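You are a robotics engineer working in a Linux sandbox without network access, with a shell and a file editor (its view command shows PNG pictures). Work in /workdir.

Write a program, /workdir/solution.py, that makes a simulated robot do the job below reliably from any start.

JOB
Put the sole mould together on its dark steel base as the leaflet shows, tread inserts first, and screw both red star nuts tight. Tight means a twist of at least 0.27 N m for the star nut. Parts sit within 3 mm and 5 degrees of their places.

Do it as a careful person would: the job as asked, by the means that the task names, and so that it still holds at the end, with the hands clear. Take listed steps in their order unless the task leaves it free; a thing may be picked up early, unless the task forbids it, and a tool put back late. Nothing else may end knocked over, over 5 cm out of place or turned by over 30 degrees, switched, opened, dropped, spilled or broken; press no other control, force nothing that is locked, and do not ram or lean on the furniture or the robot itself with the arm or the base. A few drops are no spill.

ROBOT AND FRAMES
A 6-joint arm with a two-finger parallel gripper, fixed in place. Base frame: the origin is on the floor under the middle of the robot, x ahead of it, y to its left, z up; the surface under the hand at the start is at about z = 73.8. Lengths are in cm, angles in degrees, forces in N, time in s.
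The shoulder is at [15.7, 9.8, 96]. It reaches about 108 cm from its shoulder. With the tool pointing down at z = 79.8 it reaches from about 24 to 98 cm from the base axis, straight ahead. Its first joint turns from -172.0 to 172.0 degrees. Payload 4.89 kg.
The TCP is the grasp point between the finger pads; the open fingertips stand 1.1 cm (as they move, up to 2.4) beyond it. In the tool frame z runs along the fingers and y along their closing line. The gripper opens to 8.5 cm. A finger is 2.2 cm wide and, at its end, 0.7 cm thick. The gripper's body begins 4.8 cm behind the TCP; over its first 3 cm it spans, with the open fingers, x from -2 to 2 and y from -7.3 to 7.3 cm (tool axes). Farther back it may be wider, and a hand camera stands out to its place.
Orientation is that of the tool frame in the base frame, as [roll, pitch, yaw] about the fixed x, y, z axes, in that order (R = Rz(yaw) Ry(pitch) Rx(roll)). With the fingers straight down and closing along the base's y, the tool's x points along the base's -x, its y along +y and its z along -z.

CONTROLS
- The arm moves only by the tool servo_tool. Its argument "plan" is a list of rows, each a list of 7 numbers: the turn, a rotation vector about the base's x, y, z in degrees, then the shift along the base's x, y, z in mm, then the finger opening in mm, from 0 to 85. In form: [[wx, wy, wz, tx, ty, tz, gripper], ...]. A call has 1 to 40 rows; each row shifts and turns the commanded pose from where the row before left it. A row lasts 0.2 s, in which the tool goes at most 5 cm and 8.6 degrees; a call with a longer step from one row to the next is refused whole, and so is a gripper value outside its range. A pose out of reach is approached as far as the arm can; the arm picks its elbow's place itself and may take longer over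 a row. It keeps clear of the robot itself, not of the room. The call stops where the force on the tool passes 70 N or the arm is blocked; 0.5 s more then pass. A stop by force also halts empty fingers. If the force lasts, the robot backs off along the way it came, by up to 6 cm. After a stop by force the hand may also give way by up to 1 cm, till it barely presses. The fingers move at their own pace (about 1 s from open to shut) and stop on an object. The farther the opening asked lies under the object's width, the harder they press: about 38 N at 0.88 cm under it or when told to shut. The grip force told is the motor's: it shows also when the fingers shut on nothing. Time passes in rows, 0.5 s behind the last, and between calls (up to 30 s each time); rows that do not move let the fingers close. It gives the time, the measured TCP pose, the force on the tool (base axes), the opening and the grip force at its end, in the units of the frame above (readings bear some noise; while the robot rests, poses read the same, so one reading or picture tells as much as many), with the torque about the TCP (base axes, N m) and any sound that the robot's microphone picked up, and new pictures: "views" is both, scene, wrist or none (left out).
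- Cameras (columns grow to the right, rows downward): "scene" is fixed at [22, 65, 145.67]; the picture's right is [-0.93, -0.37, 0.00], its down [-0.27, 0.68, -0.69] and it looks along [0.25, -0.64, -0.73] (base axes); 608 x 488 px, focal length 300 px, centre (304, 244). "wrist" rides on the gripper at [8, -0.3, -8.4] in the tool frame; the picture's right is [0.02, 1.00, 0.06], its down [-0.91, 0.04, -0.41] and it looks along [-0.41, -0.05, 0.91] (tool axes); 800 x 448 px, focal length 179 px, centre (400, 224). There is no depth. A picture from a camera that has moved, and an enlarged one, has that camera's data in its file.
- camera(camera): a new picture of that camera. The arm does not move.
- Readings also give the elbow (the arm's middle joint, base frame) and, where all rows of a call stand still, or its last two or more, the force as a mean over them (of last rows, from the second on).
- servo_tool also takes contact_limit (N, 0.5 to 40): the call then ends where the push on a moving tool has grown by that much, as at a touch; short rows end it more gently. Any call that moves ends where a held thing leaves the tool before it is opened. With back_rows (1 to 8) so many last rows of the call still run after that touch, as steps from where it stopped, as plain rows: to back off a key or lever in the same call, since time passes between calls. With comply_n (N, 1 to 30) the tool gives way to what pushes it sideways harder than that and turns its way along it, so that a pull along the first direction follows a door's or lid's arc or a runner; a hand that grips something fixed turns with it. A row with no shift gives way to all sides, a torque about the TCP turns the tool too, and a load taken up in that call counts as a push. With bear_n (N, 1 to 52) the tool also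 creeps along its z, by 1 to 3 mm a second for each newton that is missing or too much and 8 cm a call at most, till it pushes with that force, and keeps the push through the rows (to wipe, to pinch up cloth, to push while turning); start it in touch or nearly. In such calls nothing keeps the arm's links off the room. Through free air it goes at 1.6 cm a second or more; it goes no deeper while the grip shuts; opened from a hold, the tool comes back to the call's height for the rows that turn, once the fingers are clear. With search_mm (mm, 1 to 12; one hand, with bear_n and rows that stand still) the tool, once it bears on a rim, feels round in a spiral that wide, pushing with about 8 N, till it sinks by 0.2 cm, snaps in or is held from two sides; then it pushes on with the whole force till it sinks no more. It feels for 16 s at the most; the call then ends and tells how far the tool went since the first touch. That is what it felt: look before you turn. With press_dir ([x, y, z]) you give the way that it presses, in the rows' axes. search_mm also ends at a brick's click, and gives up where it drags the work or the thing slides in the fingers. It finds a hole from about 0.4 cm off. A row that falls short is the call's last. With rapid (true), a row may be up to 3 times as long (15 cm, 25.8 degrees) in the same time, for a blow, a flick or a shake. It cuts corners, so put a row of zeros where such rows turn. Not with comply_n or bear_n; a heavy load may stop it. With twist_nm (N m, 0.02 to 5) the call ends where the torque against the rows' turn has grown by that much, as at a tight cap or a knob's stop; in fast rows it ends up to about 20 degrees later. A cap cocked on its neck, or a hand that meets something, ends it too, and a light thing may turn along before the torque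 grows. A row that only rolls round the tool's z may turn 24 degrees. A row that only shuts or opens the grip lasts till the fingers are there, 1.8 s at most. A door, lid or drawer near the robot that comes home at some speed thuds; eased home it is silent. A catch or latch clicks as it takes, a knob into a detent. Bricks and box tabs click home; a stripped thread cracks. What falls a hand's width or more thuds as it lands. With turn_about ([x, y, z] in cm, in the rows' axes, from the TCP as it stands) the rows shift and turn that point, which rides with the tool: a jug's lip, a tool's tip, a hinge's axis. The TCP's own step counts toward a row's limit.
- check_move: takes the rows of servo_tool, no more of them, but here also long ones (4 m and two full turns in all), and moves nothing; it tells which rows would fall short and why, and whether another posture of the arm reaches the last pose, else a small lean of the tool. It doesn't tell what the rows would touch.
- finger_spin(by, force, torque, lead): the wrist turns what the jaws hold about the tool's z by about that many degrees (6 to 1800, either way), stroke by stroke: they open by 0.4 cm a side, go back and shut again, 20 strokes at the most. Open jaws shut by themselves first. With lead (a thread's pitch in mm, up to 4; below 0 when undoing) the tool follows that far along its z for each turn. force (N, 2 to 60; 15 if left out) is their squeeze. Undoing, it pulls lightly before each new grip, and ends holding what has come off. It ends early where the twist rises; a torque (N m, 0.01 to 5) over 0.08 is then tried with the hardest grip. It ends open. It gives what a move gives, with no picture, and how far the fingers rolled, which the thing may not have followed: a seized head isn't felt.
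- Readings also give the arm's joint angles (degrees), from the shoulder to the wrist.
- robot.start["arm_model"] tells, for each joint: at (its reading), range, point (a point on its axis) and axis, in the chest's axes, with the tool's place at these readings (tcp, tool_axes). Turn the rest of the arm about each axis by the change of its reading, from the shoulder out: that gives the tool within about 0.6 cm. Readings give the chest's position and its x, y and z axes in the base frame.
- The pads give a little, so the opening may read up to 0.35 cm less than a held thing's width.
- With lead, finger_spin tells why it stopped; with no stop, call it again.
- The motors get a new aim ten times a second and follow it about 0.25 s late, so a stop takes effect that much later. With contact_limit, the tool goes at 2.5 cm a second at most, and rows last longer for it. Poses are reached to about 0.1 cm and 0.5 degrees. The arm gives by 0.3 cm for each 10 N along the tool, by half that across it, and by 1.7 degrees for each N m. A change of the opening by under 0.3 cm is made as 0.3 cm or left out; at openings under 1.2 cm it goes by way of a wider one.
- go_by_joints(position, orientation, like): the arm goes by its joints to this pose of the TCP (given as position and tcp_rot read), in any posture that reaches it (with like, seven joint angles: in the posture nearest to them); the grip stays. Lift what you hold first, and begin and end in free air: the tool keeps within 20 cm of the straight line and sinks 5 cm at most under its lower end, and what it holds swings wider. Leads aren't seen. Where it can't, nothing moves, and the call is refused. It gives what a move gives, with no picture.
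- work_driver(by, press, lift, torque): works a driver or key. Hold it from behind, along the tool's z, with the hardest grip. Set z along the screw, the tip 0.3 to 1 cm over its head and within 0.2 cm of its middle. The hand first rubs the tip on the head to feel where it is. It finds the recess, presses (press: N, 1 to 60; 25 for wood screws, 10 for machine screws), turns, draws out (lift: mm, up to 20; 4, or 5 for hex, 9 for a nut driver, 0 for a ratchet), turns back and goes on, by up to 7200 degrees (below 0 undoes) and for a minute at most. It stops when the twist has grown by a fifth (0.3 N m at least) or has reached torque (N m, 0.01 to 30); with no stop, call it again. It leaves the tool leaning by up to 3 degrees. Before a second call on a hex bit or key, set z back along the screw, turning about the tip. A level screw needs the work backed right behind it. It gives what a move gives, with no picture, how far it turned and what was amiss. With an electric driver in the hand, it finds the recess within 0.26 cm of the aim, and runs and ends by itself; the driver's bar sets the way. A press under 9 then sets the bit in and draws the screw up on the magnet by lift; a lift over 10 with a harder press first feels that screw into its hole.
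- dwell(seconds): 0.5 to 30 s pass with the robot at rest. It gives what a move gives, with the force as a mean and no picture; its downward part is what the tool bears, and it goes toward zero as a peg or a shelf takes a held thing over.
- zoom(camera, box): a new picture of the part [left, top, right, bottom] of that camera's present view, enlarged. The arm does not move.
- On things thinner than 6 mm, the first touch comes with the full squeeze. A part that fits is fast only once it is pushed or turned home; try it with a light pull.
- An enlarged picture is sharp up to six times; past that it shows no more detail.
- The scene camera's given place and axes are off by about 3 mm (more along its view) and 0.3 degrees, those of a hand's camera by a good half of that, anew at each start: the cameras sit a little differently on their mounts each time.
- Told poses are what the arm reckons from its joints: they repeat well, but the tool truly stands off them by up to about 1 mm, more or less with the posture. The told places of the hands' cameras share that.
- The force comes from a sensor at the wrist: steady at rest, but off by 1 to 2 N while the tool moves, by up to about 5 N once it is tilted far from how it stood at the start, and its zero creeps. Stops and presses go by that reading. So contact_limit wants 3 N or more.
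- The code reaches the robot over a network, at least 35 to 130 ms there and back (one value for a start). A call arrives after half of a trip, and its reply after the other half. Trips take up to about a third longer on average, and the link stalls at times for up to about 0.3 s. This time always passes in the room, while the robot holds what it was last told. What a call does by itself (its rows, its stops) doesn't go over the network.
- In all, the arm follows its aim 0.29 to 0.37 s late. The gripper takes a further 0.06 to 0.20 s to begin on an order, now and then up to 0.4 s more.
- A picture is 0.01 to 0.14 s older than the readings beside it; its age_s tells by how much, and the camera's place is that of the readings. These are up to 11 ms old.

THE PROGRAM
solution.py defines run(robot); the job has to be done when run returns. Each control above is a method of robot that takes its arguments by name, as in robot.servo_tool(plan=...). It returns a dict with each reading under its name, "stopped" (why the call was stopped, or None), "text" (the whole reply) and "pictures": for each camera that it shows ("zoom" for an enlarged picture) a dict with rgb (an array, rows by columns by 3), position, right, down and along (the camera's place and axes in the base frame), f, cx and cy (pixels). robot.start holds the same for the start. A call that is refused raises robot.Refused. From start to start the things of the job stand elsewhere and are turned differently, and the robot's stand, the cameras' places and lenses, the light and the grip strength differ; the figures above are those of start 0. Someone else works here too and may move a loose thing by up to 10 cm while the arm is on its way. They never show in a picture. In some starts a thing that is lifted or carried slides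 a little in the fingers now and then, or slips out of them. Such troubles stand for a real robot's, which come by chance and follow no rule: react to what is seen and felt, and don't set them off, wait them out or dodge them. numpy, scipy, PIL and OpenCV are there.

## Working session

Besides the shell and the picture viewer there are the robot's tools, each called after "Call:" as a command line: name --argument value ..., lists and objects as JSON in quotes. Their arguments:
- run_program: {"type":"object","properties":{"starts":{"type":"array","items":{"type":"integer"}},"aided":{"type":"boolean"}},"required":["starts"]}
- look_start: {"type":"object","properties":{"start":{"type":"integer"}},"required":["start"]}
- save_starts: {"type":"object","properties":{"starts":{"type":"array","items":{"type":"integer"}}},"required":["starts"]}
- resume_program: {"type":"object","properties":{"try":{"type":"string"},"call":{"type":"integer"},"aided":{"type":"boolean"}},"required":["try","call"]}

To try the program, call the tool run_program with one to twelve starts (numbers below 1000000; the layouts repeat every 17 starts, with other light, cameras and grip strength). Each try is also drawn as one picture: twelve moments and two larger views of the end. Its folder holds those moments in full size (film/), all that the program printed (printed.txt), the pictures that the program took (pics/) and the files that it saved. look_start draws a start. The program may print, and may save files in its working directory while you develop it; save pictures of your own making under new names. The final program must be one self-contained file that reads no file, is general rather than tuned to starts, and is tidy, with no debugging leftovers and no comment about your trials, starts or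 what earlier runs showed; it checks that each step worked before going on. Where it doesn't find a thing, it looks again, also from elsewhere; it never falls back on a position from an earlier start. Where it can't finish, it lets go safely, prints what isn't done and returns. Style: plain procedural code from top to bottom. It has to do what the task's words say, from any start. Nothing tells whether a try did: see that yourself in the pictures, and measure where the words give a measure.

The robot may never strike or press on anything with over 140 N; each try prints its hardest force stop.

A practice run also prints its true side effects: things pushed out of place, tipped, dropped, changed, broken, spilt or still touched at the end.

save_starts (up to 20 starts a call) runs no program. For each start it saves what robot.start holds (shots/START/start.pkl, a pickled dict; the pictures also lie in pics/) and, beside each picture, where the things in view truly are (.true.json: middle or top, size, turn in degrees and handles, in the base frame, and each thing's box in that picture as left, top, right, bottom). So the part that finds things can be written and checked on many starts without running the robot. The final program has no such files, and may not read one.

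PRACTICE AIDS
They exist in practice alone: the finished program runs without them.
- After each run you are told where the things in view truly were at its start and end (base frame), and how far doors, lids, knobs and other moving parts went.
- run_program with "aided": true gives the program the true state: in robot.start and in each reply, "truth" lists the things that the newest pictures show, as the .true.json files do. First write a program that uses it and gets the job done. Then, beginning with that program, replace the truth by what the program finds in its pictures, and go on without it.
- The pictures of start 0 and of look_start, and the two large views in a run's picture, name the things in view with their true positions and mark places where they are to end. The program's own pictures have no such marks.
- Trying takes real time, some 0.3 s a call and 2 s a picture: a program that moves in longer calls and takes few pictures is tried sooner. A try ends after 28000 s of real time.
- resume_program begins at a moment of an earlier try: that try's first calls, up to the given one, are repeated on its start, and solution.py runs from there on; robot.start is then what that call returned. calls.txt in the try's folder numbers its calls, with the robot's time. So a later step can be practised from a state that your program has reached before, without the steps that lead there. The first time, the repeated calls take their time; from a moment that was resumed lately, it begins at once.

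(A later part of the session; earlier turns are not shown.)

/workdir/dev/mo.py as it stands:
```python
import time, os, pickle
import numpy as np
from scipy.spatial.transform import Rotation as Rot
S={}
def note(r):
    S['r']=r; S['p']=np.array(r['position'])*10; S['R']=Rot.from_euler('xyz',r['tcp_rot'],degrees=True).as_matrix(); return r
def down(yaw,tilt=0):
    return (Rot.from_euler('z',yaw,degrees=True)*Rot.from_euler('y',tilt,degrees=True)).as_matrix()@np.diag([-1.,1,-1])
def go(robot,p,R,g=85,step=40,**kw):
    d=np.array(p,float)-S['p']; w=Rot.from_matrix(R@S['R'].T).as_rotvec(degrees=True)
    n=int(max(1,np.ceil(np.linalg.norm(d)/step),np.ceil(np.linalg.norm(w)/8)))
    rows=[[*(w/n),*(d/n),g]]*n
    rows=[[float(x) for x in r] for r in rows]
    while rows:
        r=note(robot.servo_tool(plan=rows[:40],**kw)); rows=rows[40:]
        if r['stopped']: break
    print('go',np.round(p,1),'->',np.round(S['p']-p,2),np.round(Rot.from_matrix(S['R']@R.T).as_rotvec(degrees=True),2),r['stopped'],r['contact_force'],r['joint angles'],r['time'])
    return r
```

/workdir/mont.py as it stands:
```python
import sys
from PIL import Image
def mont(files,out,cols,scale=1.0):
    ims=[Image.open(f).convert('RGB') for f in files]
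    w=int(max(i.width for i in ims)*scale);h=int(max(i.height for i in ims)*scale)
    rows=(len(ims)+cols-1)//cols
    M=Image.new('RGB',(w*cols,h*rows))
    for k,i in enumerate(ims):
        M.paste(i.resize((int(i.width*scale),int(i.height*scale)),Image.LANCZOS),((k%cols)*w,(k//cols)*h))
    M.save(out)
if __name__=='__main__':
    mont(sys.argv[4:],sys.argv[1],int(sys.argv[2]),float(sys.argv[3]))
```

View /workdir/pics/m3.png

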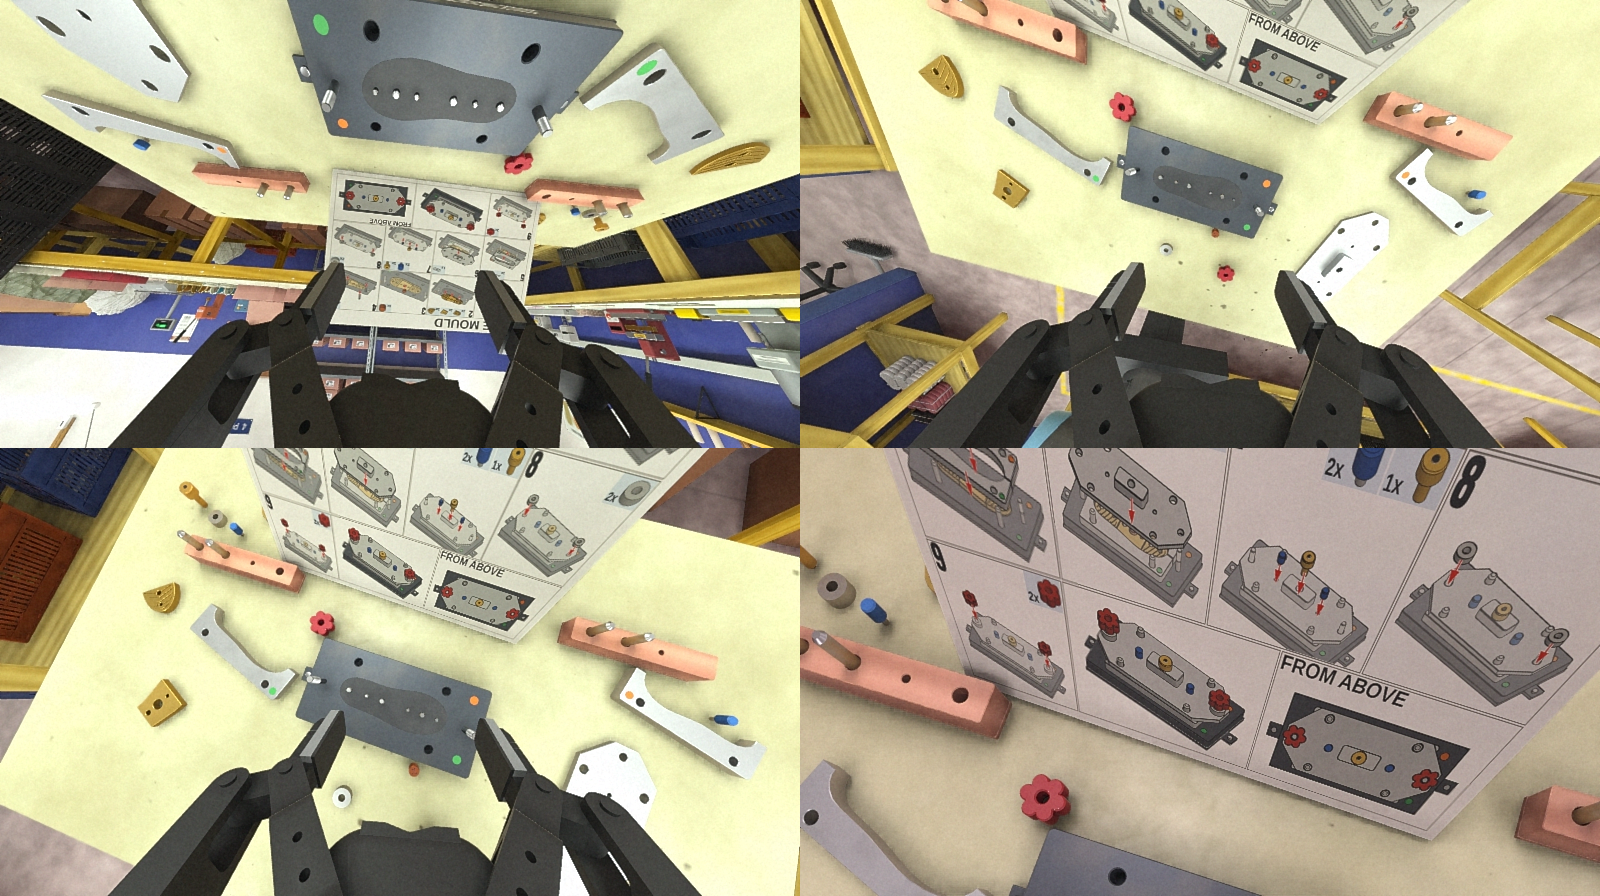

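```bash
cd /workdir; cat dev/mo.py > solution.py; cat >> solution.py <<'EOF'
def run(robot):
    note(robot.start)
    go(robot,[600,-60,1000],down(0))
    go(robot,[720,-60,930],down(-6,-35))
    r=robot.camera(camera='wrist')
    for y in (60,150,240):
        for x in (250,400):
            r=robot.zoom(camera='wrist',box=[x,y,x+170,y+95])
EOF
```

```text
(no output)
```

Call:
run_program --starts '[0]'

```text
start 0: the program ran to its end; ended at 4 s after 9 calls; force stops 0; side effects: none; picture: runs/005_start0/film.png
truly, at the start (base frame, cm): toe tread insert middle [72.8, 40.5, 74.2], turned -149.0 degrees; waist tread insert middle [55.5, 34.2, 74.2], turned -34.0 degrees; heel tread insert middle [93.9, 25.7, 74.2], turned 10.0 degrees; copper size slug middle [55.4, -8.9, 74.4], turned 26.0 degrees; green dotted mould wall middle [67.2, 22.8, 74.5], turned -115.0 degrees; orange dotted mould wall middle [71.4, -46.2, 74.5], turned 67.0 degrees; mould top plate middle [53.5, -35.8, 75.0], turned 167.0 degrees; guide pin middle [82.7, 34.2, 76.7], turned 174.0 degrees; guide pin middle [82.2, 29.2, 76.7], turned 174.0 degrees; sprue bush middle [92.6, 39.8, 75.4], turned -55.0 degrees; clamp collar middle [49.0, 0.8, 74.2], turned 75.0 degrees; guide pin middle [81.2, -30.0, 76.7], turned 174.0 degrees; guide pin middle [80.7, -34.9, 76.7], turned 174.0 degrees; vent pin middle [72.8, -50.8, 74.8], turned 131.0 degrees; clamp collar middle [90.0, 35.9, 74.2], turned -80.0 degrees; star nut middle [74.4, 10.5, 74.8], turned 82.0 degrees
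truly, at the end (base frame, cm): toe tread insert middle [72.8, 40.5, 74.2], turned -149.0 degrees; waist tread insert middle [55.5, 34.2, 74.2], turned -34.0 degrees; heel tread insert middle [93.9, 25.7, 74.2], turned 10.0 degrees; green dotted mould wall middle [67.2, 22.8, 74.5], turned -115.0 degrees; orange dotted mould wall middle [71.4, -46.2, 74.5], turned 67.0 degrees; mould top plate middle [53.5, -35.8, 75.0], turned 167.0 degrees; guide pin middle [82.7, 34.2, 76.7], turned 174.0 degrees; guide pin middle [82.2, 29.2, 76.7], turned 174.0 degrees; vent pin middle [88.0, 30.6, 74.8], turned -90.0 degrees; sprue bush middle [92.6, 39.8, 75.4], turned -55.0 degrees; clamp collar middle [49.0, 0.8, 74.2], turned 75.0 degrees; guide pin middle [81.2, -30.0, 76.7], turned 174.0 degrees; guide pin middle [80.7, -34.9, 76.7], turned 174.0 degrees; vent pin middle [72.8, -50.8, 74.8], turned 131.0 degrees; clamp collar middle [90.0, 35.9, 74.2], turned -80.0 degrees; star nut middle [74.4, 10.5, 74.8], turned 82.0 degrees
go [ 600  -60 1000] -> [ 0.   0.3 -0.3] [0.  0.1 0. ] None [-0.1, -0.5, 0.8] [-20.6, 8.2, 0.0, 102.6, 110.7, 90.1, -20.6] 2.0
go [720 -60 930] -> [ 0.  -0.1  0.5] [-0.06  0.21  0.04] None [0.4, 0.3, 1.0] [-19.8, 21.1, 0.0, 115.1, 170.3, 82.3, -11.5] 3.6
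```

```bash
cd /workdir; python3 mont.py pics/m3.png 2 1 runs/005_start0/pics/*zoom.png; python3 -c "
from PIL import Image
Image.open('pics/m3.png').rotate(180).save('pics/m3.png')"
```

```text
(no output)
```

View /workdir/pics/m3.png

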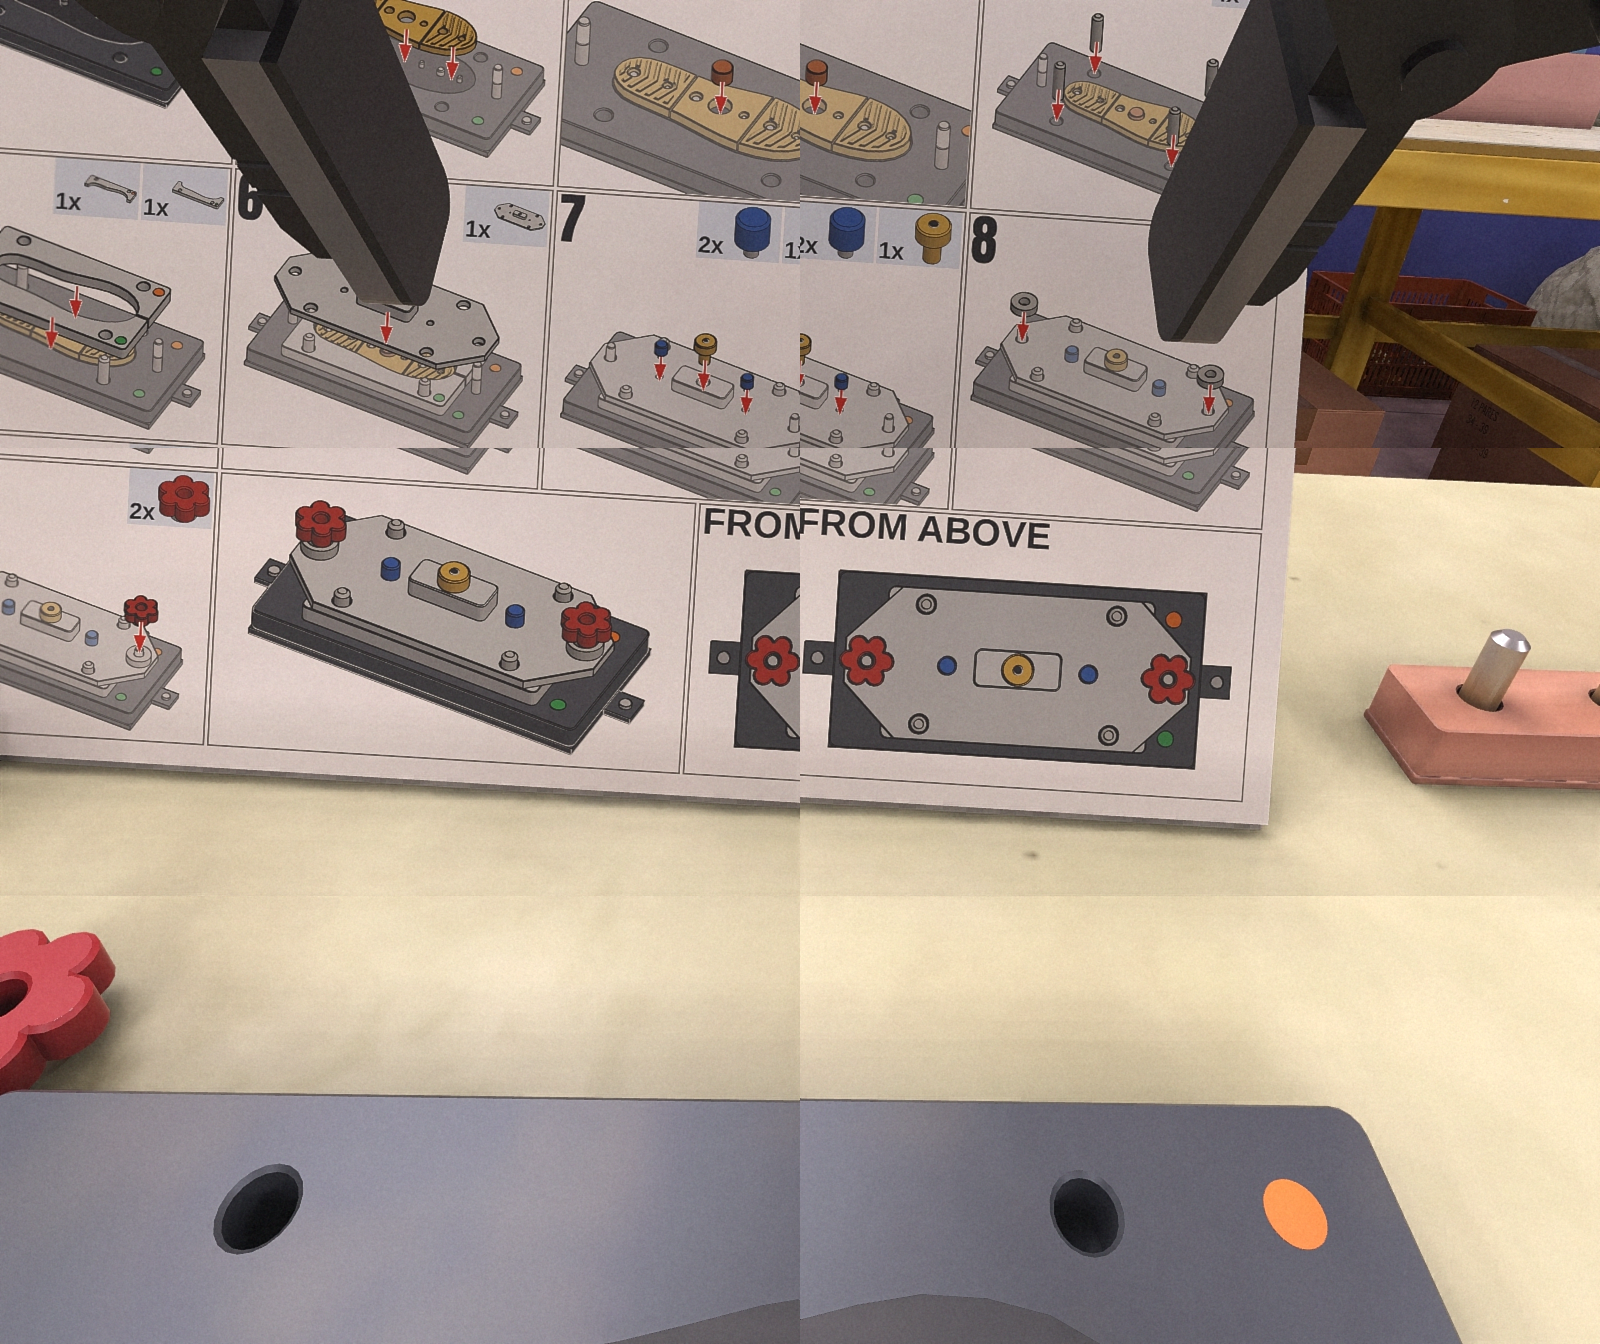

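```bash
cd /workdir; cat >> dev/mo.py <<'EOF'
def setup(robot):
    note(robot.start); w=robot.start['pictures']['wrist']
    S['ct']=S['R'].T@(np.array(w['position'])*10-S['p']); S['cR']=S['R'].T@np.array([w['right'],w['down'],w['along']]).T
    S['f']=w['f']; S['log']=[]
def snap(robot,X,z,name):
    c=(S['R']@S['cR']).T@(np.array(X)-S['p']-S['R']@S['ct']); u=400+S['f']*c[0]/c[2]; v=224+S['f']*c[1]/c[2]
    w,h=400/z,224/z
    u=np.clip(u,w,800-w); v=np.clip(v,h,448-h)
    r=robot.zoom(camera='wrist',box=[int(round(x)) for x in (u-w,v-h,u+w,v+h)])
    S['log'].append(dict(r['pictures']['zoom'],name=name,p=S['p'].copy(),R=S['R'].copy(),joints=S['r']['joint angles']))
def over(robot,X,h,yaw,tilt=0,off=(0,0),g=85):
    R=down(yaw,tilt); p=np.array(X)+[off[0],off[1],h]-R@S['ct']
    y0=S.get('yaw',0)
    if abs(yaw-y0)>120: go(robot,(S['p']+p)/2,down((yaw+y0)/2),g)
    S['yaw']=yaw
    go(robot,p,R,g)
EOF
sed -i "s/^    print('go'/    if S.get('v'): print('go'/" dev/mo.py
cat dev/mo.py > solution.py; cat >> solution.py <<'EOF'
def run(robot):
    setup(robot)
    B=[640,-55,758]
    for yaw in (84,-6,-96,-186):
        over(robot,B,200,yaw); snap(robot,B,2.6 if yaw in(-6,-186) else 1.9,'base')
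    over(robot,B,200,-6,20); snap(robot,B,2.6,'base')
    over(robot,B,200,-6,-20,(-80,0)); snap(robot,B,2.6,'base')
    over(robot,B,160,-6,0,(-90,0)); snap(robot,B,2.4,'base')
    over(robot,B,300,-6,0); snap(robot,B,4,'base')
    for dy in (-110,-55,0,55,110):
        X=[640+dy*.1,-55+dy,758]
        over(robot,X,160,-6); snap(robot,X,6,'basez')
        over(robot,X,130,-6,-20,(-130,0)); snap(robot,X,6,'basez_side')
    go(robot,[600,0,900],down(0))
    for n,X,z,yaw in [('slug',[554,-89,745],6,0),('collar',[490,8,745],6,0),('waist',[555,342,745],5,-34),('toe',[728,405,745],5,31),('green',[672,228,750],3.3,-25),('nut',[744,105,750],6,0),
                  ('heel',[939,257,745],5,10),('bush',[926,398,754],6,0),('vent',[880,306,748],6,90),('pin',[822,292,770],6,0),('rack',[820,270,760],3,-6),('orange',[714,-462,750],3.3,-23),('vent2',[728,-508,748],6,90),('plate',[535,-358,750],2.5,77)]:
        if n=='orange': go(robot,[600,200,900],down(0));go(robot,[600,-300,900],down(0))
        over(robot,X,180,yaw); snap(robot,X,z,n)
        a=np.radians(yaw)
        over(robot,X,140,yaw,-20,(-150*np.cos(a),-150*np.sin(a))); snap(robot,X,z,n+'_side')
    pickle.dump(S['log'],open('log.pkl','wb'))
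EOF
```

```text
(no output)
```

Call:
run_program --starts '[0]'

```text
start 0: the program ran to its end; ended at 101 s after 96 calls; force stops 0; side effects: none; picture: runs/006_start0/film.png
truly, at the start (base frame, cm): toe tread insert middle [72.8, 40.5, 74.2], turned -149.0 degrees; waist tread insert middle [55.5, 34.2, 74.2], turned -34.0 degrees; heel tread insert middle [93.9, 25.7, 74.2], turned 10.0 degrees; copper size slug middle [55.4, -8.9, 74.4], turned 26.0 degrees; green dotted mould wall middle [67.2, 22.8, 74.5], turned -115.0 degrees; orange dotted mould wall middle [71.4, -46.2, 74.5], turned 67.0 degrees; mould top plate middle [53.5, -35.8, 75.0], turned 167.0 degrees; guide pin middle [82.7, 34.2, 76.7], turned 174.0 degrees; guide pin middle [82.2, 29.2, 76.7], turned 174.0 degrees; sprue bush middle [92.6, 39.8, 75.4], turned -55.0 degrees; clamp collar middle [49.0, 0.8, 74.2], turned 75.0 degrees; guide pin middle [81.2, -30.0, 76.7], turned 174.0 degrees; guide pin middle [80.7, -34.9, 76.7], turned 174.0 degrees; vent pin middle [72.8, -50.8, 74.8], turned 131.0 degrees; clamp collar middle [90.0, 35.9, 74.2], turned -80.0 degrees; star nut middle [74.4, 10.5, 74.8], turned 82.0 degrees
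truly, at the end (base frame, cm): toe tread insert middle [72.8, 40.5, 74.2], turned -149.0 degrees; waist tread insert middle [55.5, 34.2, 74.2], turned -34.0 degrees; heel tread insert middle [93.9, 25.7, 74.2], turned 10.0 degrees; copper size slug middle [55.4, -8.9, 74.4], turned 26.0 degrees; green dotted mould wall middle [67.2, 22.8, 74.5], turned -115.0 degrees; orange dotted mould wall middle [71.4, -46.2, 74.5], turned 67.0 degrees; mould top plate middle [53.5, -35.8, 75.0], turned 167.0 degrees; guide pin middle [82.7, 34.2, 76.7], turned 174.0 degrees; guide pin middle [82.2, 29.2, 76.7], turned 174.0 degrees; sprue bush middle [92.6, 39.8, 75.4], turned -55.0 degrees; clamp collar middle [49.0, 0.8, 74.2], turned 75.0 degrees; guide pin middle [81.2, -30.0, 76.7], turned 174.0 degrees; guide pin middle [80.7, -34.9, 76.7], turned 174.0 degrees; vent pin middle [72.8, -50.8, 74.8], turned 131.0 degrees; clamp collar middle [90.0, 35.9, 74.2], turned -80.0 degrees; star nut middle [74.4, 10.5, 74.8], turned 82.0 degrees
```

```bash
cd /workdir; python3 mont.py pics/m3.png 5 0.45 runs/006_start0/pics/*zoom.png
```

```text
(no output)
```

View /workdir/pics/m3.png

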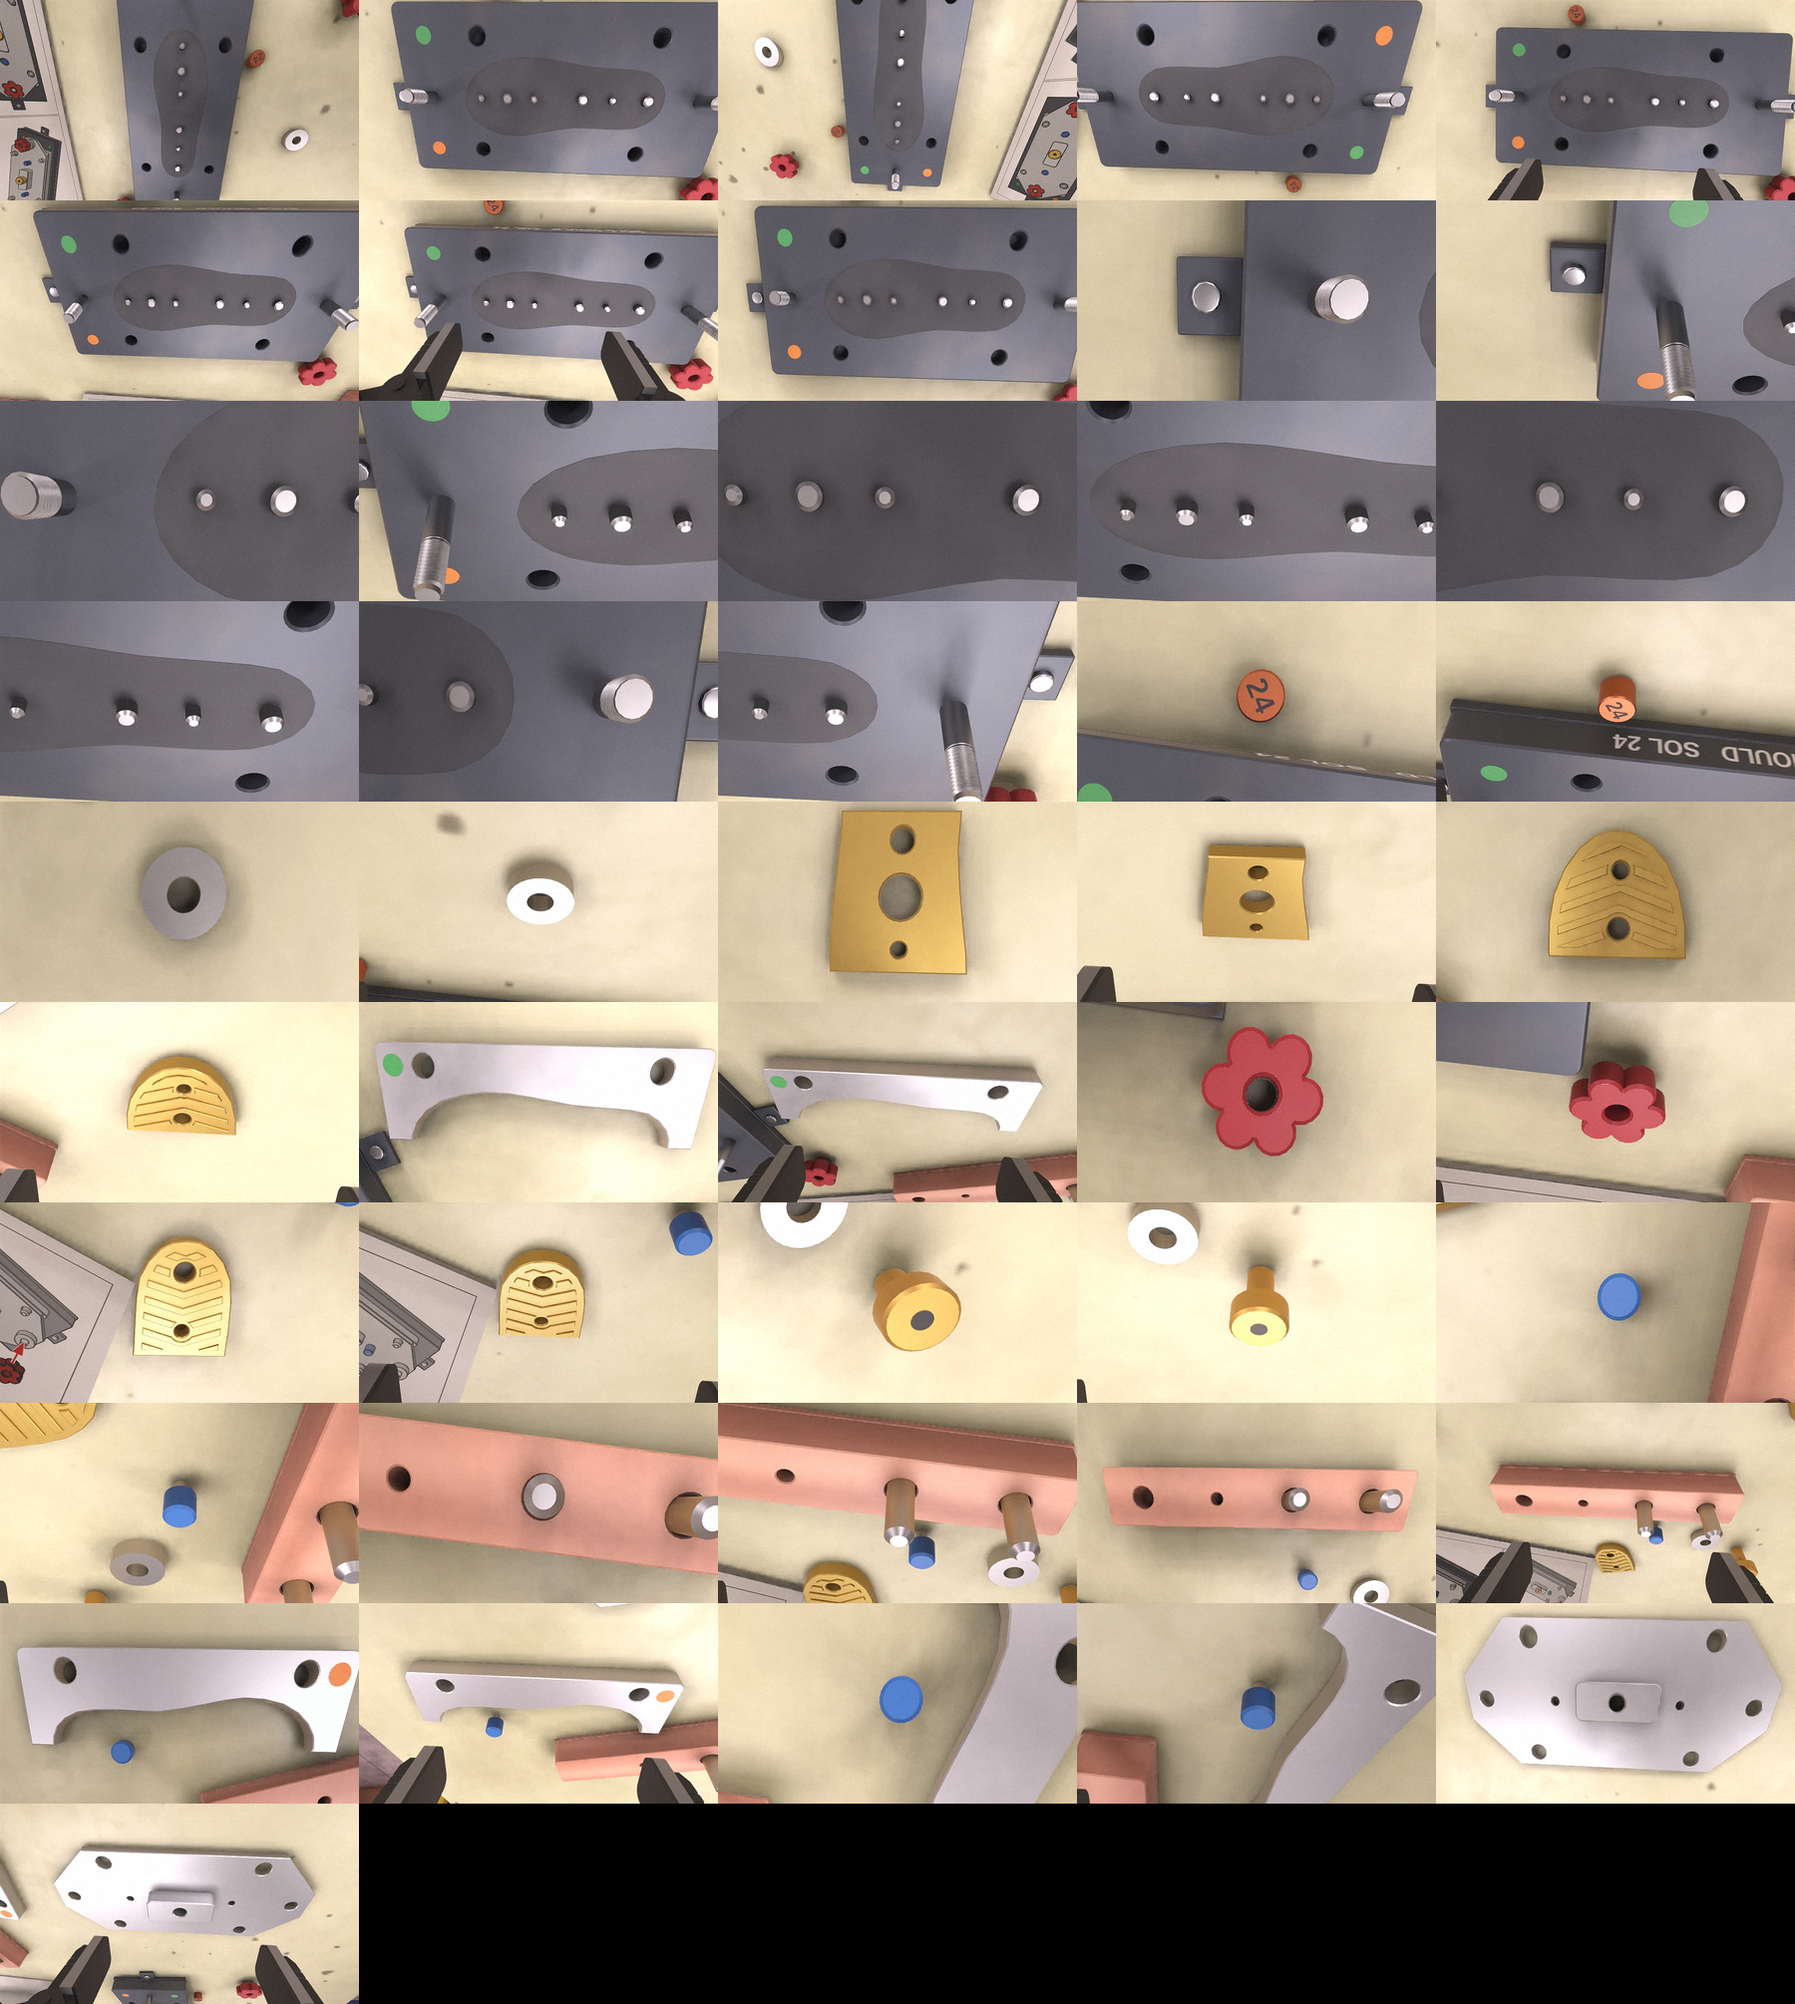

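```bash
cd /workdir; cat > dev/vt.py <<'EOF'
import numpy as np, cv2, pickle
from scipy.spatial.transform import Rotation as Rot
from scipy.optimize import least_squares
from scipy import ndimage as ndi
def cam(v,d=np.zeros(6)):
    A=np.array([v['right'],v['down'],v['along']]).T
    U,_,Vt=np.linalg.svd(A); A=U@Vt
    return dict(A=A@Rot.from_rotvec(d[3:6],degrees=True).as_matrix(),o=np.array(v['position'])*10+A@d[:3],f=v['f'],c=np.array([v['cx'],v['cy']])-0.5,rgb=v['rgb'])
def proj(c,X):
    q=(np.asarray(X,float)-c['o'])@c['A']; return q[...,:2]/q[...,2:]*c['f']+c['c']
def back(c,uv,z):
    uv=np.asarray(uv,float); d=np.concatenate([(uv-c['c'])/c['f'],np.ones(uv.shape[:-1]+(1,))],-1)@c['A'].T
    return c['o']+d*((z-c['o'][2])/d[...,2:])
def rz(a): return Rot.from_euler('z',a,degrees=True).as_matrix()
def rect(c,org,yaw,hx,hy,s):
    x=np.arange(-hx*s,hx*s+1)/s; y=-np.arange(-hy*s,hy*s+1)/s
    X,Y=np.meshgrid(x,y); P=np.stack([X,Y,0*X],-1)@rz(yaw).T+org
    uv=proj(c,P).astype(np.float32)
    return cv2.remap(c['rgb'],uv[...,0],uv[...,1],cv2.INTER_CUBIC)
def grid(im,hx,hy,s,step=10):
    im=im.copy()
    for x in range(-int(hx//step)*step,int(hx)+1,step):
        for y in range(-int(hy//step)*step,int(hy)+1,step):
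            cv2.drawMarker(im,(int((x+hx)*s),int((hy-y)*s)),(0,255,255) if x and y else (255,0,0),cv2.MARKER_CROSS,5)
    return im
def save(n,im): cv2.imwrite('/workdir/pics/'+n+'.png',np.ascontiguousarray(im[...,::-1]))
EOF
cat > dev/cal1.py <<'EOF'
from vt import *
L=pickle.load(open('/workdir/runs/006_start0/log.pkl','rb'))
obs=[]
for v in L:
    if v['name']!='base': continue
    c=cam(v); im=rect(c,[640,-55,758],0,120,170,5).astype(float)
    for k,m in enumerate([im[...,1]-np.maximum(im[...,0],im[...,2])>25,(im[...,0]-im[...,1]>45)&(im[...,1]-im[...,2]>25)]):
        n,lab,st,ce=cv2.connectedComponentsWithStats(m.astype(np.uint8))
        for i in range(1,n):
            X=np.array([640+ce[i,0]/5-120,-55+170-ce[i,1]/5,758])
            if st[i,4]>2000 and X[1]<-130: obs.append((v,k,proj(c,X))); print(k,X.round(2),np.sqrt(st[i,4]/np.pi)/5)
def res(x): return np.concatenate([proj(cam(v,x[:6]),x[6+3*k:9+3*k])-uv for v,k,uv in obs]+[x[:3]/10,x[3:6]])
r=least_squares(res,np.r_[np.zeros(6),590,-160,758,670,-170,758]); print(r.x.round(2),r.fun.round(2))
np.save('d0.npy',r.x[:6])
g,o=r.x[6:9],r.x[9:12]; yaw=np.degrees(np.arctan2(*(o-g)[1::-1]))-90; print(yaw,np.linalg.norm(o-g))
org=(g+o)/2-rz(yaw)[:,0]*114
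print(org)
save('a',grid(rect(cam(L[4],r.x[:6]),org,yaw,160,75,5),160,75,5))
EOF
cd dev; python3 cal1.py
```

```text
0 [ 584.69 -144.25  758.  ] 6.197873592181423
1 [ 674.69 -153.63  758.  ] 6.181417211085354
0 [ 585.99 -144.46  758.  ] 6.3299959299209325
1 [ 676.11 -153.6   758.  ] 6.221453380035002
0 [ 586.49 -145.55  758.  ] 6.253094147605395
1 [ 676.23 -154.56  758.  ] 6.15354727457454
0 [ 585.26 -144.54  758.  ] 6.208136678515815
1 [ 675.53 -153.99  758.  ] 6.176265599880358
0 [ 586.78 -144.22  758.  ] 6.195818934875772
1 [ 676.7  -153.74  758.  ] 6.249020470203906
0 [ 587.7  -145.19  758.  ] 6.253094147605395
0 [ 586.02 -143.58  758.  ] 6.15665016439669
1 [ 675.06 -152.93  758.  ] 6.132821222853044
[-6.7000e-01  1.3900e+00  2.3000e+00  4.0000e-01  4.0000e-02  1.0000e-01
  5.8711e+02 -1.4208e+02  7.6276e+02  6.7430e+02 -1.5134e+02  7.6229e+02] [-0.08  0.22 -0.25  0.07 -0.06 -0.04  0.1  -0.05  0.2   0.24 -0.16 -0.1
 -0.11 -0.   -0.12 -0.07  0.22 -0.05  0.18 -0.09  0.18  0.01 -0.05 -0.08
 -0.03 -0.1  -0.07  0.14  0.23  0.4   0.04  0.1 ]
-96.05929395102017 87.68097350380815
[642.73496598 -33.34938869 762.52568   ]
```

View /workdir/pics/a.png

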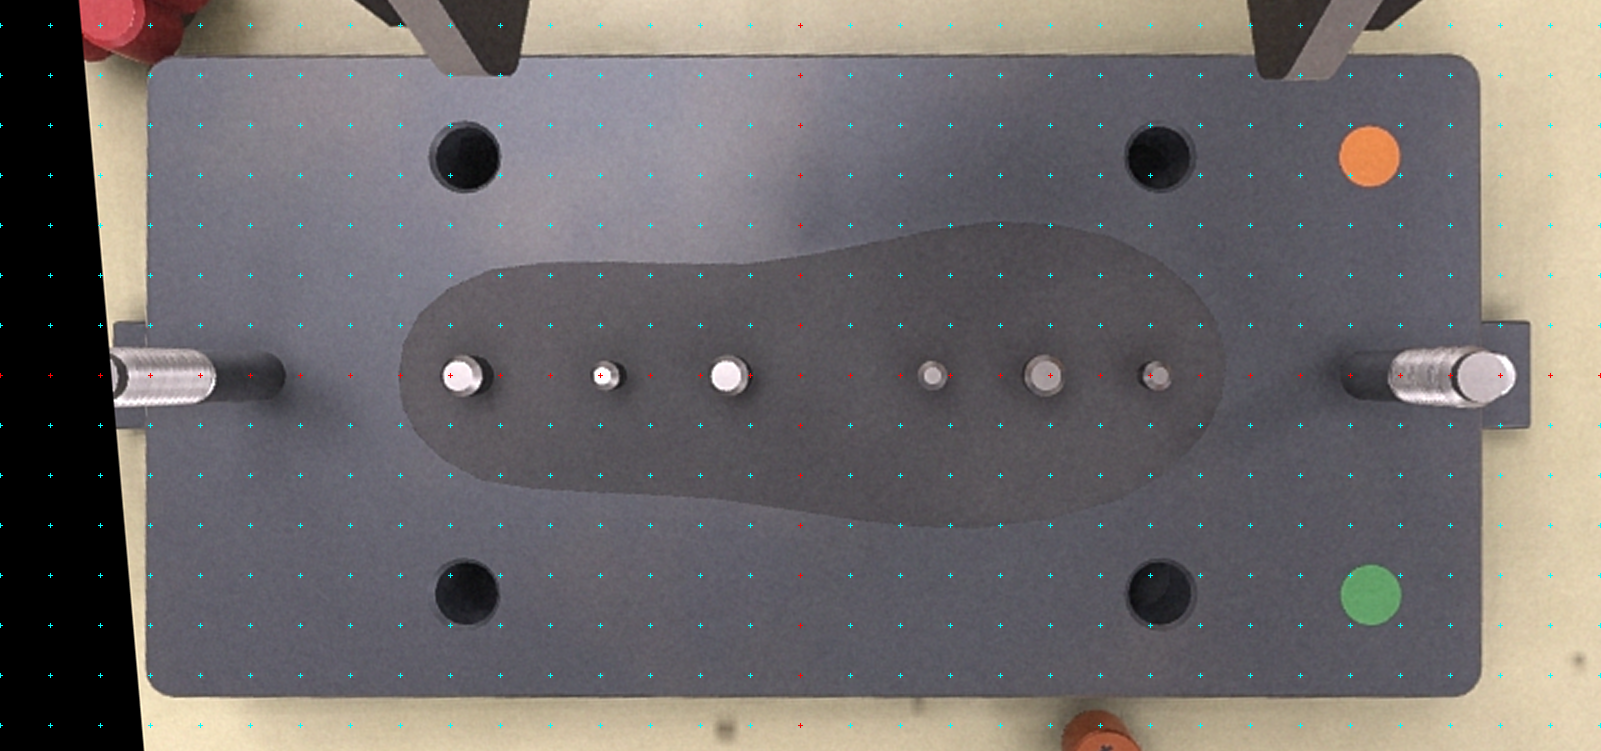

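```bash
cd /workdir/dev; cat >> vt.py <<'EOF'
def circ(x,y,z,r,n=32):
    a=np.arange(n)*2*np.pi/n
    return np.c_[x+r*np.cos(a),y+r*np.sin(a),z+0*a,-np.sin(a),np.cos(a),0*a]
def seg(a,b,n):
    a,b=np.array(a,float),np.array(b,float); t=(np.arange(n)+.5)/n
    return np.c_[a+t[:,None]*(b-a),np.tile((b-a)/np.linalg.norm(b-a),(n,1))]
def xf(E,R,t): return np.c_[E[:,:3]@R.T+t,E[:,3:]@R.T]
def edges(c,E,rng,thr=4):
    uv=proj(c,E[:,:3]); t=proj(c,E[:,:3]+.1*E[:,3:])-uv; t/=np.linalg.norm(t,axis=1,keepdims=True)+1e-12; n=np.c_[t[:,1],-t[:,0]]
    s=np.arange(-rng-2,rng+2.01,.5)
    P=uv[:,None,None]+s[None,:,None,None]*n[:,None,None]+np.array([-1.5,0,1.5])[None,None,:,None]*t[:,None,None]
    P=P.reshape(len(E),-1,2).astype(np.float32)
    I=cv2.remap(c['rgb'].astype(np.float32),P[...,0],P[...,1],cv2.INTER_LINEAR,borderMode=cv2.BORDER_REPLICATE).reshape(len(E),len(s),3,3).mean(2)
    G=np.linalg.norm(ndi.gaussian_filter1d(I,1.5,axis=1,order=1),axis=2)*2
    k=np.argmax(G[:,4:-4],1)+4; i=np.arange(len(E)); a,b,d=G[i,k-1],G[i,k],G[i,k+1]
    off=s[k]+.25*np.clip((a-d)/(a-2*b+d-1e-9),-1,1)
    ok=(b>thr)&(b>=a)&(b>=d)&(uv>4).all(1)&(uv<np.array(c['rgb'].shape[1::-1])-5).all(1)
    return uv+off[:,None]*n,n,ok
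def mvfit(model,x0,cams,rngs=(8,5,3,2,2),prior=None):
    x=np.array(x0,float)
    for rng in rngs:
        T=[edges(c,model(x,c),rng) for c in cams(x)]
        def res(y):
            return np.concatenate([((proj(c,model(y,c)[:,:3])-q)*n).sum(1)[ok] for c,(q,n,ok) in zip(cams(y),T)]+[prior(y) if prior else (y-x0)*1e-2])
        r=least_squares(res,x,loss='cauchy',f_scale=rng/5); x=r.x
    return x,np.median(abs(r.fun))
def draw(c,E,z=1):
    im=cv2.resize(c['rgb'],None,fx=z,fy=z,interpolation=cv2.INTER_CUBIC)
    for u in (proj(c,E[:,:3])+.5)*z-.5: cv2.circle(im,tuple(np.round(u*16).astype(int)),14,(0,255,0),-1,cv2.LINE_AA,4)
    return im
EOF
cat > cal2.py <<'EOF'
from vt import *
np.set_printoptions(suppress=True,precision=2,linewidth=150)
L=pickle.load(open('/workdir/runs/006_start0/log.pkl','rb'))
V=[v for v in L if v['name'].startswith('base')]
def model(x,c):
    hx,hy,hr,dx,dy,dr,bx,by=x[10:18]
    E=[circ(sx*hx,sy*hy,0,hr) for sx in(-1,1) for sy in(-1,1)]+[circ(dx,s*dy,x[18],dr) for s in(-1,1)]
    E+=[seg([-120,s*by,0],[120,s*by,0],40) for s in(-1,1)]+[seg([s*bx,-55,0],[s*bx,55,0],20) for s in(-1,1)]
    return xf(np.vstack(E),rz(x[9]),x[6:9])
x0=np.r_[np.load('d0.npy'),642.6,-36,762.5,-96.06,69.3,43.8,7,111.3,43.8,6,133.3,64,0]
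x,e=mvfit(model,x0,lambda x:[cam(v,x[:6]) for v in V]); print(x,e)
np.save('x0.npy',x)
for v in V[:8]:
    y,e=mvfit(lambda y,c:model(np.r_[x[:6],y,x[10:]],c),x[6:10],lambda y:[cam(v,x[:6])],(3,2)); print(y-x[6:10],round(e,2))
org=x[6:9];yaw=x[9]
ims=[draw(cam(V[i],x[:6]),model(x,0)) for i in (1,5,9,15)]
save('a',np.vstack([np.hstack(ims[:2]),np.hstack(ims[2:])]))
EOF
time python3 cal2.py
```

```text
[ -0.49   1.13   1.72   0.28   0.08  -0.1  642.39 -35.65 760.9  -95.82  70.02  43.94   6.31 112.04  43.93   6.   135.05  65.04   1.24] 0.2814249774301752
[ 0.02 -0.12  0.   -0.06] 0.12
[-0.31  0.14  0.21  0.03] 0.15
[-0.15  0.11  0.28  0.03] 0.1
[-0.1   0.    0.02  0.08] 0.14
[ 0.05  0.24  0.04 -0.01] 0.16
[ 0.04 -0.06  0.11 -0.04] 0.13
[ 0.23  0.07 -0.07 -0.  ] 0.19
[ 0.06 -0.06 -0.25 -0.02] 0.12
real	0m6.346s
user	0m11.639s
sys	0m0.064s
```

View /workdir/pics/a.png

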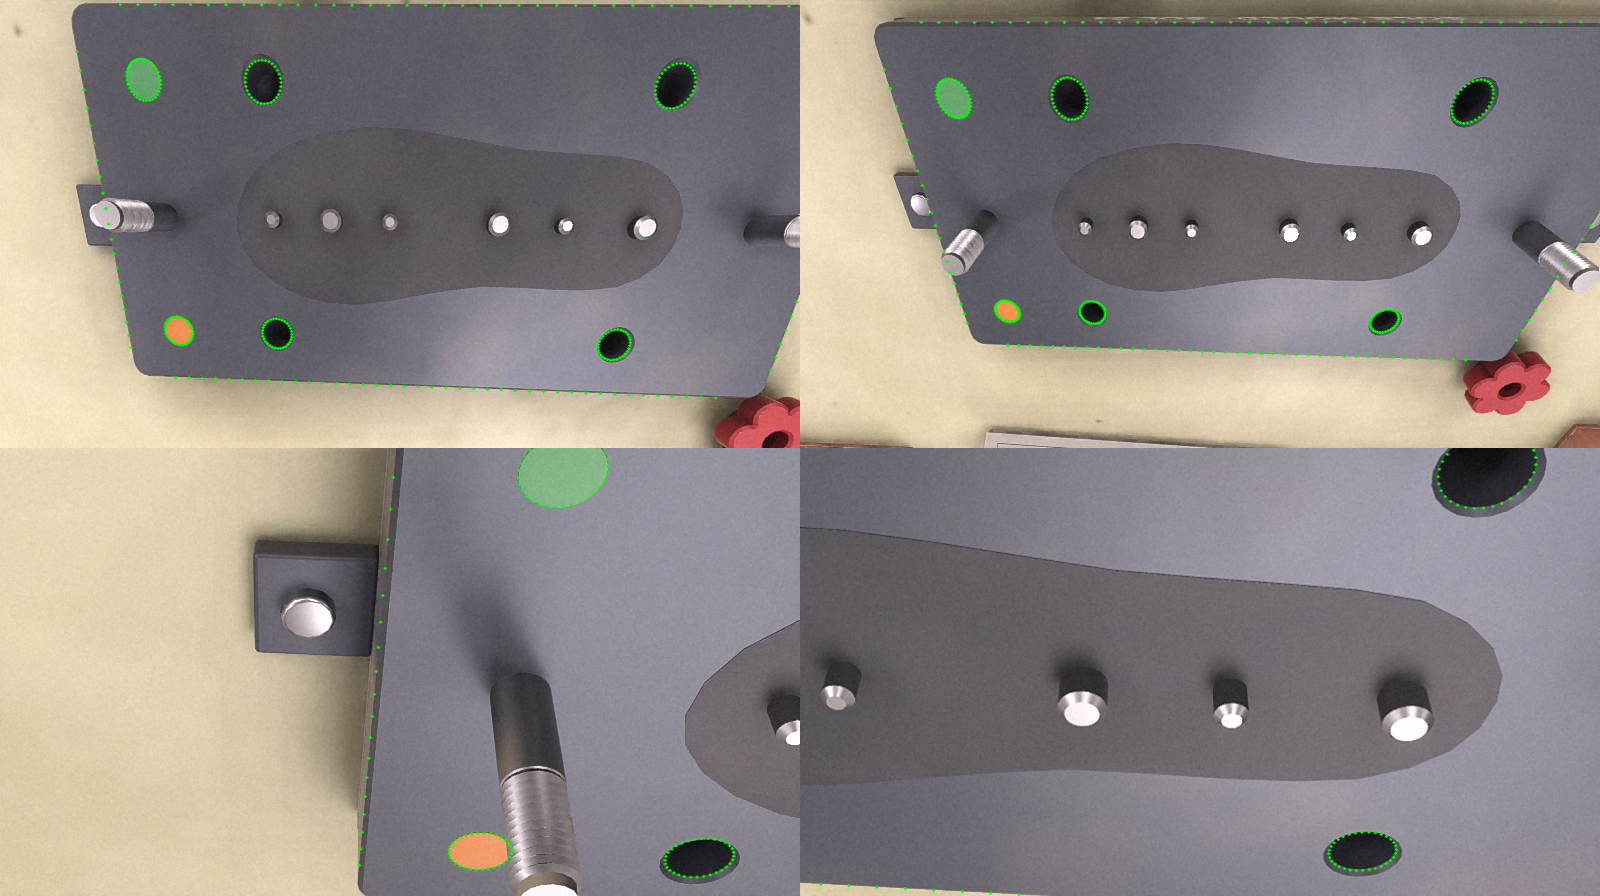

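```bash
cd /workdir/dev; cat > cal3.py <<'EOF'
from vt import *
np.set_printoptions(suppress=True,precision=2,linewidth=150)
L=pickle.load(open('/workdir/runs/006_start0/log.pkl','rb'))
x=np.load('x0.npy'); org=x[6:9]+[0,0,1]; yaw=x[9]
C=[cam(v,x[:6]) for v in L if v['name'].startswith('base')]
for p in [(-67,0,6,2.7),(-40,0,6,1.6),(-16,0,6,2.7),(25,0,6,1.6),(46.5,0,6,2.7),(68.5,0,6,1.6),(113,0,40,4.7),(-111,0,40,4.7)]:
    y,e=mvfit(lambda y,c:xf(circ(*y),rz(yaw),org),p,lambda y:C,(10,6,4,3,2,2) if p[2]>10 else (4,3,2,2)); print(y,round(e,2))
N={v['name']:cam(v,x[:6]) for v in L}
ims=[grid(rect(N[n],X,yw,35,35,8),35,35,8,5) for n,X,yw in [('heel',[939,257,746],10),('waist',[555,342,747],-34),('toe',[728,405,746],-149)]]
ims2=[grid(rect(N[n],X,yw,105,35,8),105,35,8,5) for n,X,yw in [('orange',[714,-462,752],67),('green',[672,228,752],-115)]]
save('a',np.vstack([np.hstack(ims)[:,:1681]]+ims2))
a=grid(rect(N['plate'],[535,-358,746],167,135,62,6),135,62,6,10)
b=grid(rect(N['rack'],[820,267,768],-96,135,25,6),135,25,6,10)
save('b',np.vstack([a,b]))
EOF
time python3 cal3.py
```

```text
[-67.4   -0.16   6.3    3.62] 0.57
[-39.91  -0.06   7.08   1.6 ] 0.46
[-16.07   0.07   6.88   2.85] 0.39
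[24.04  0.06  6.96  1.61] 0.33
[46.04  0.08  6.97  2.81] 0.28
[68.05  0.06  6.99  1.6 ] 0.29
[110.93   0.12  40.11   4.07] 0.53
[-111.1     0.01   40.14    4.01] 0.3
real	0m2.544s
user	0m2.590s
sys	0m0.196s
```

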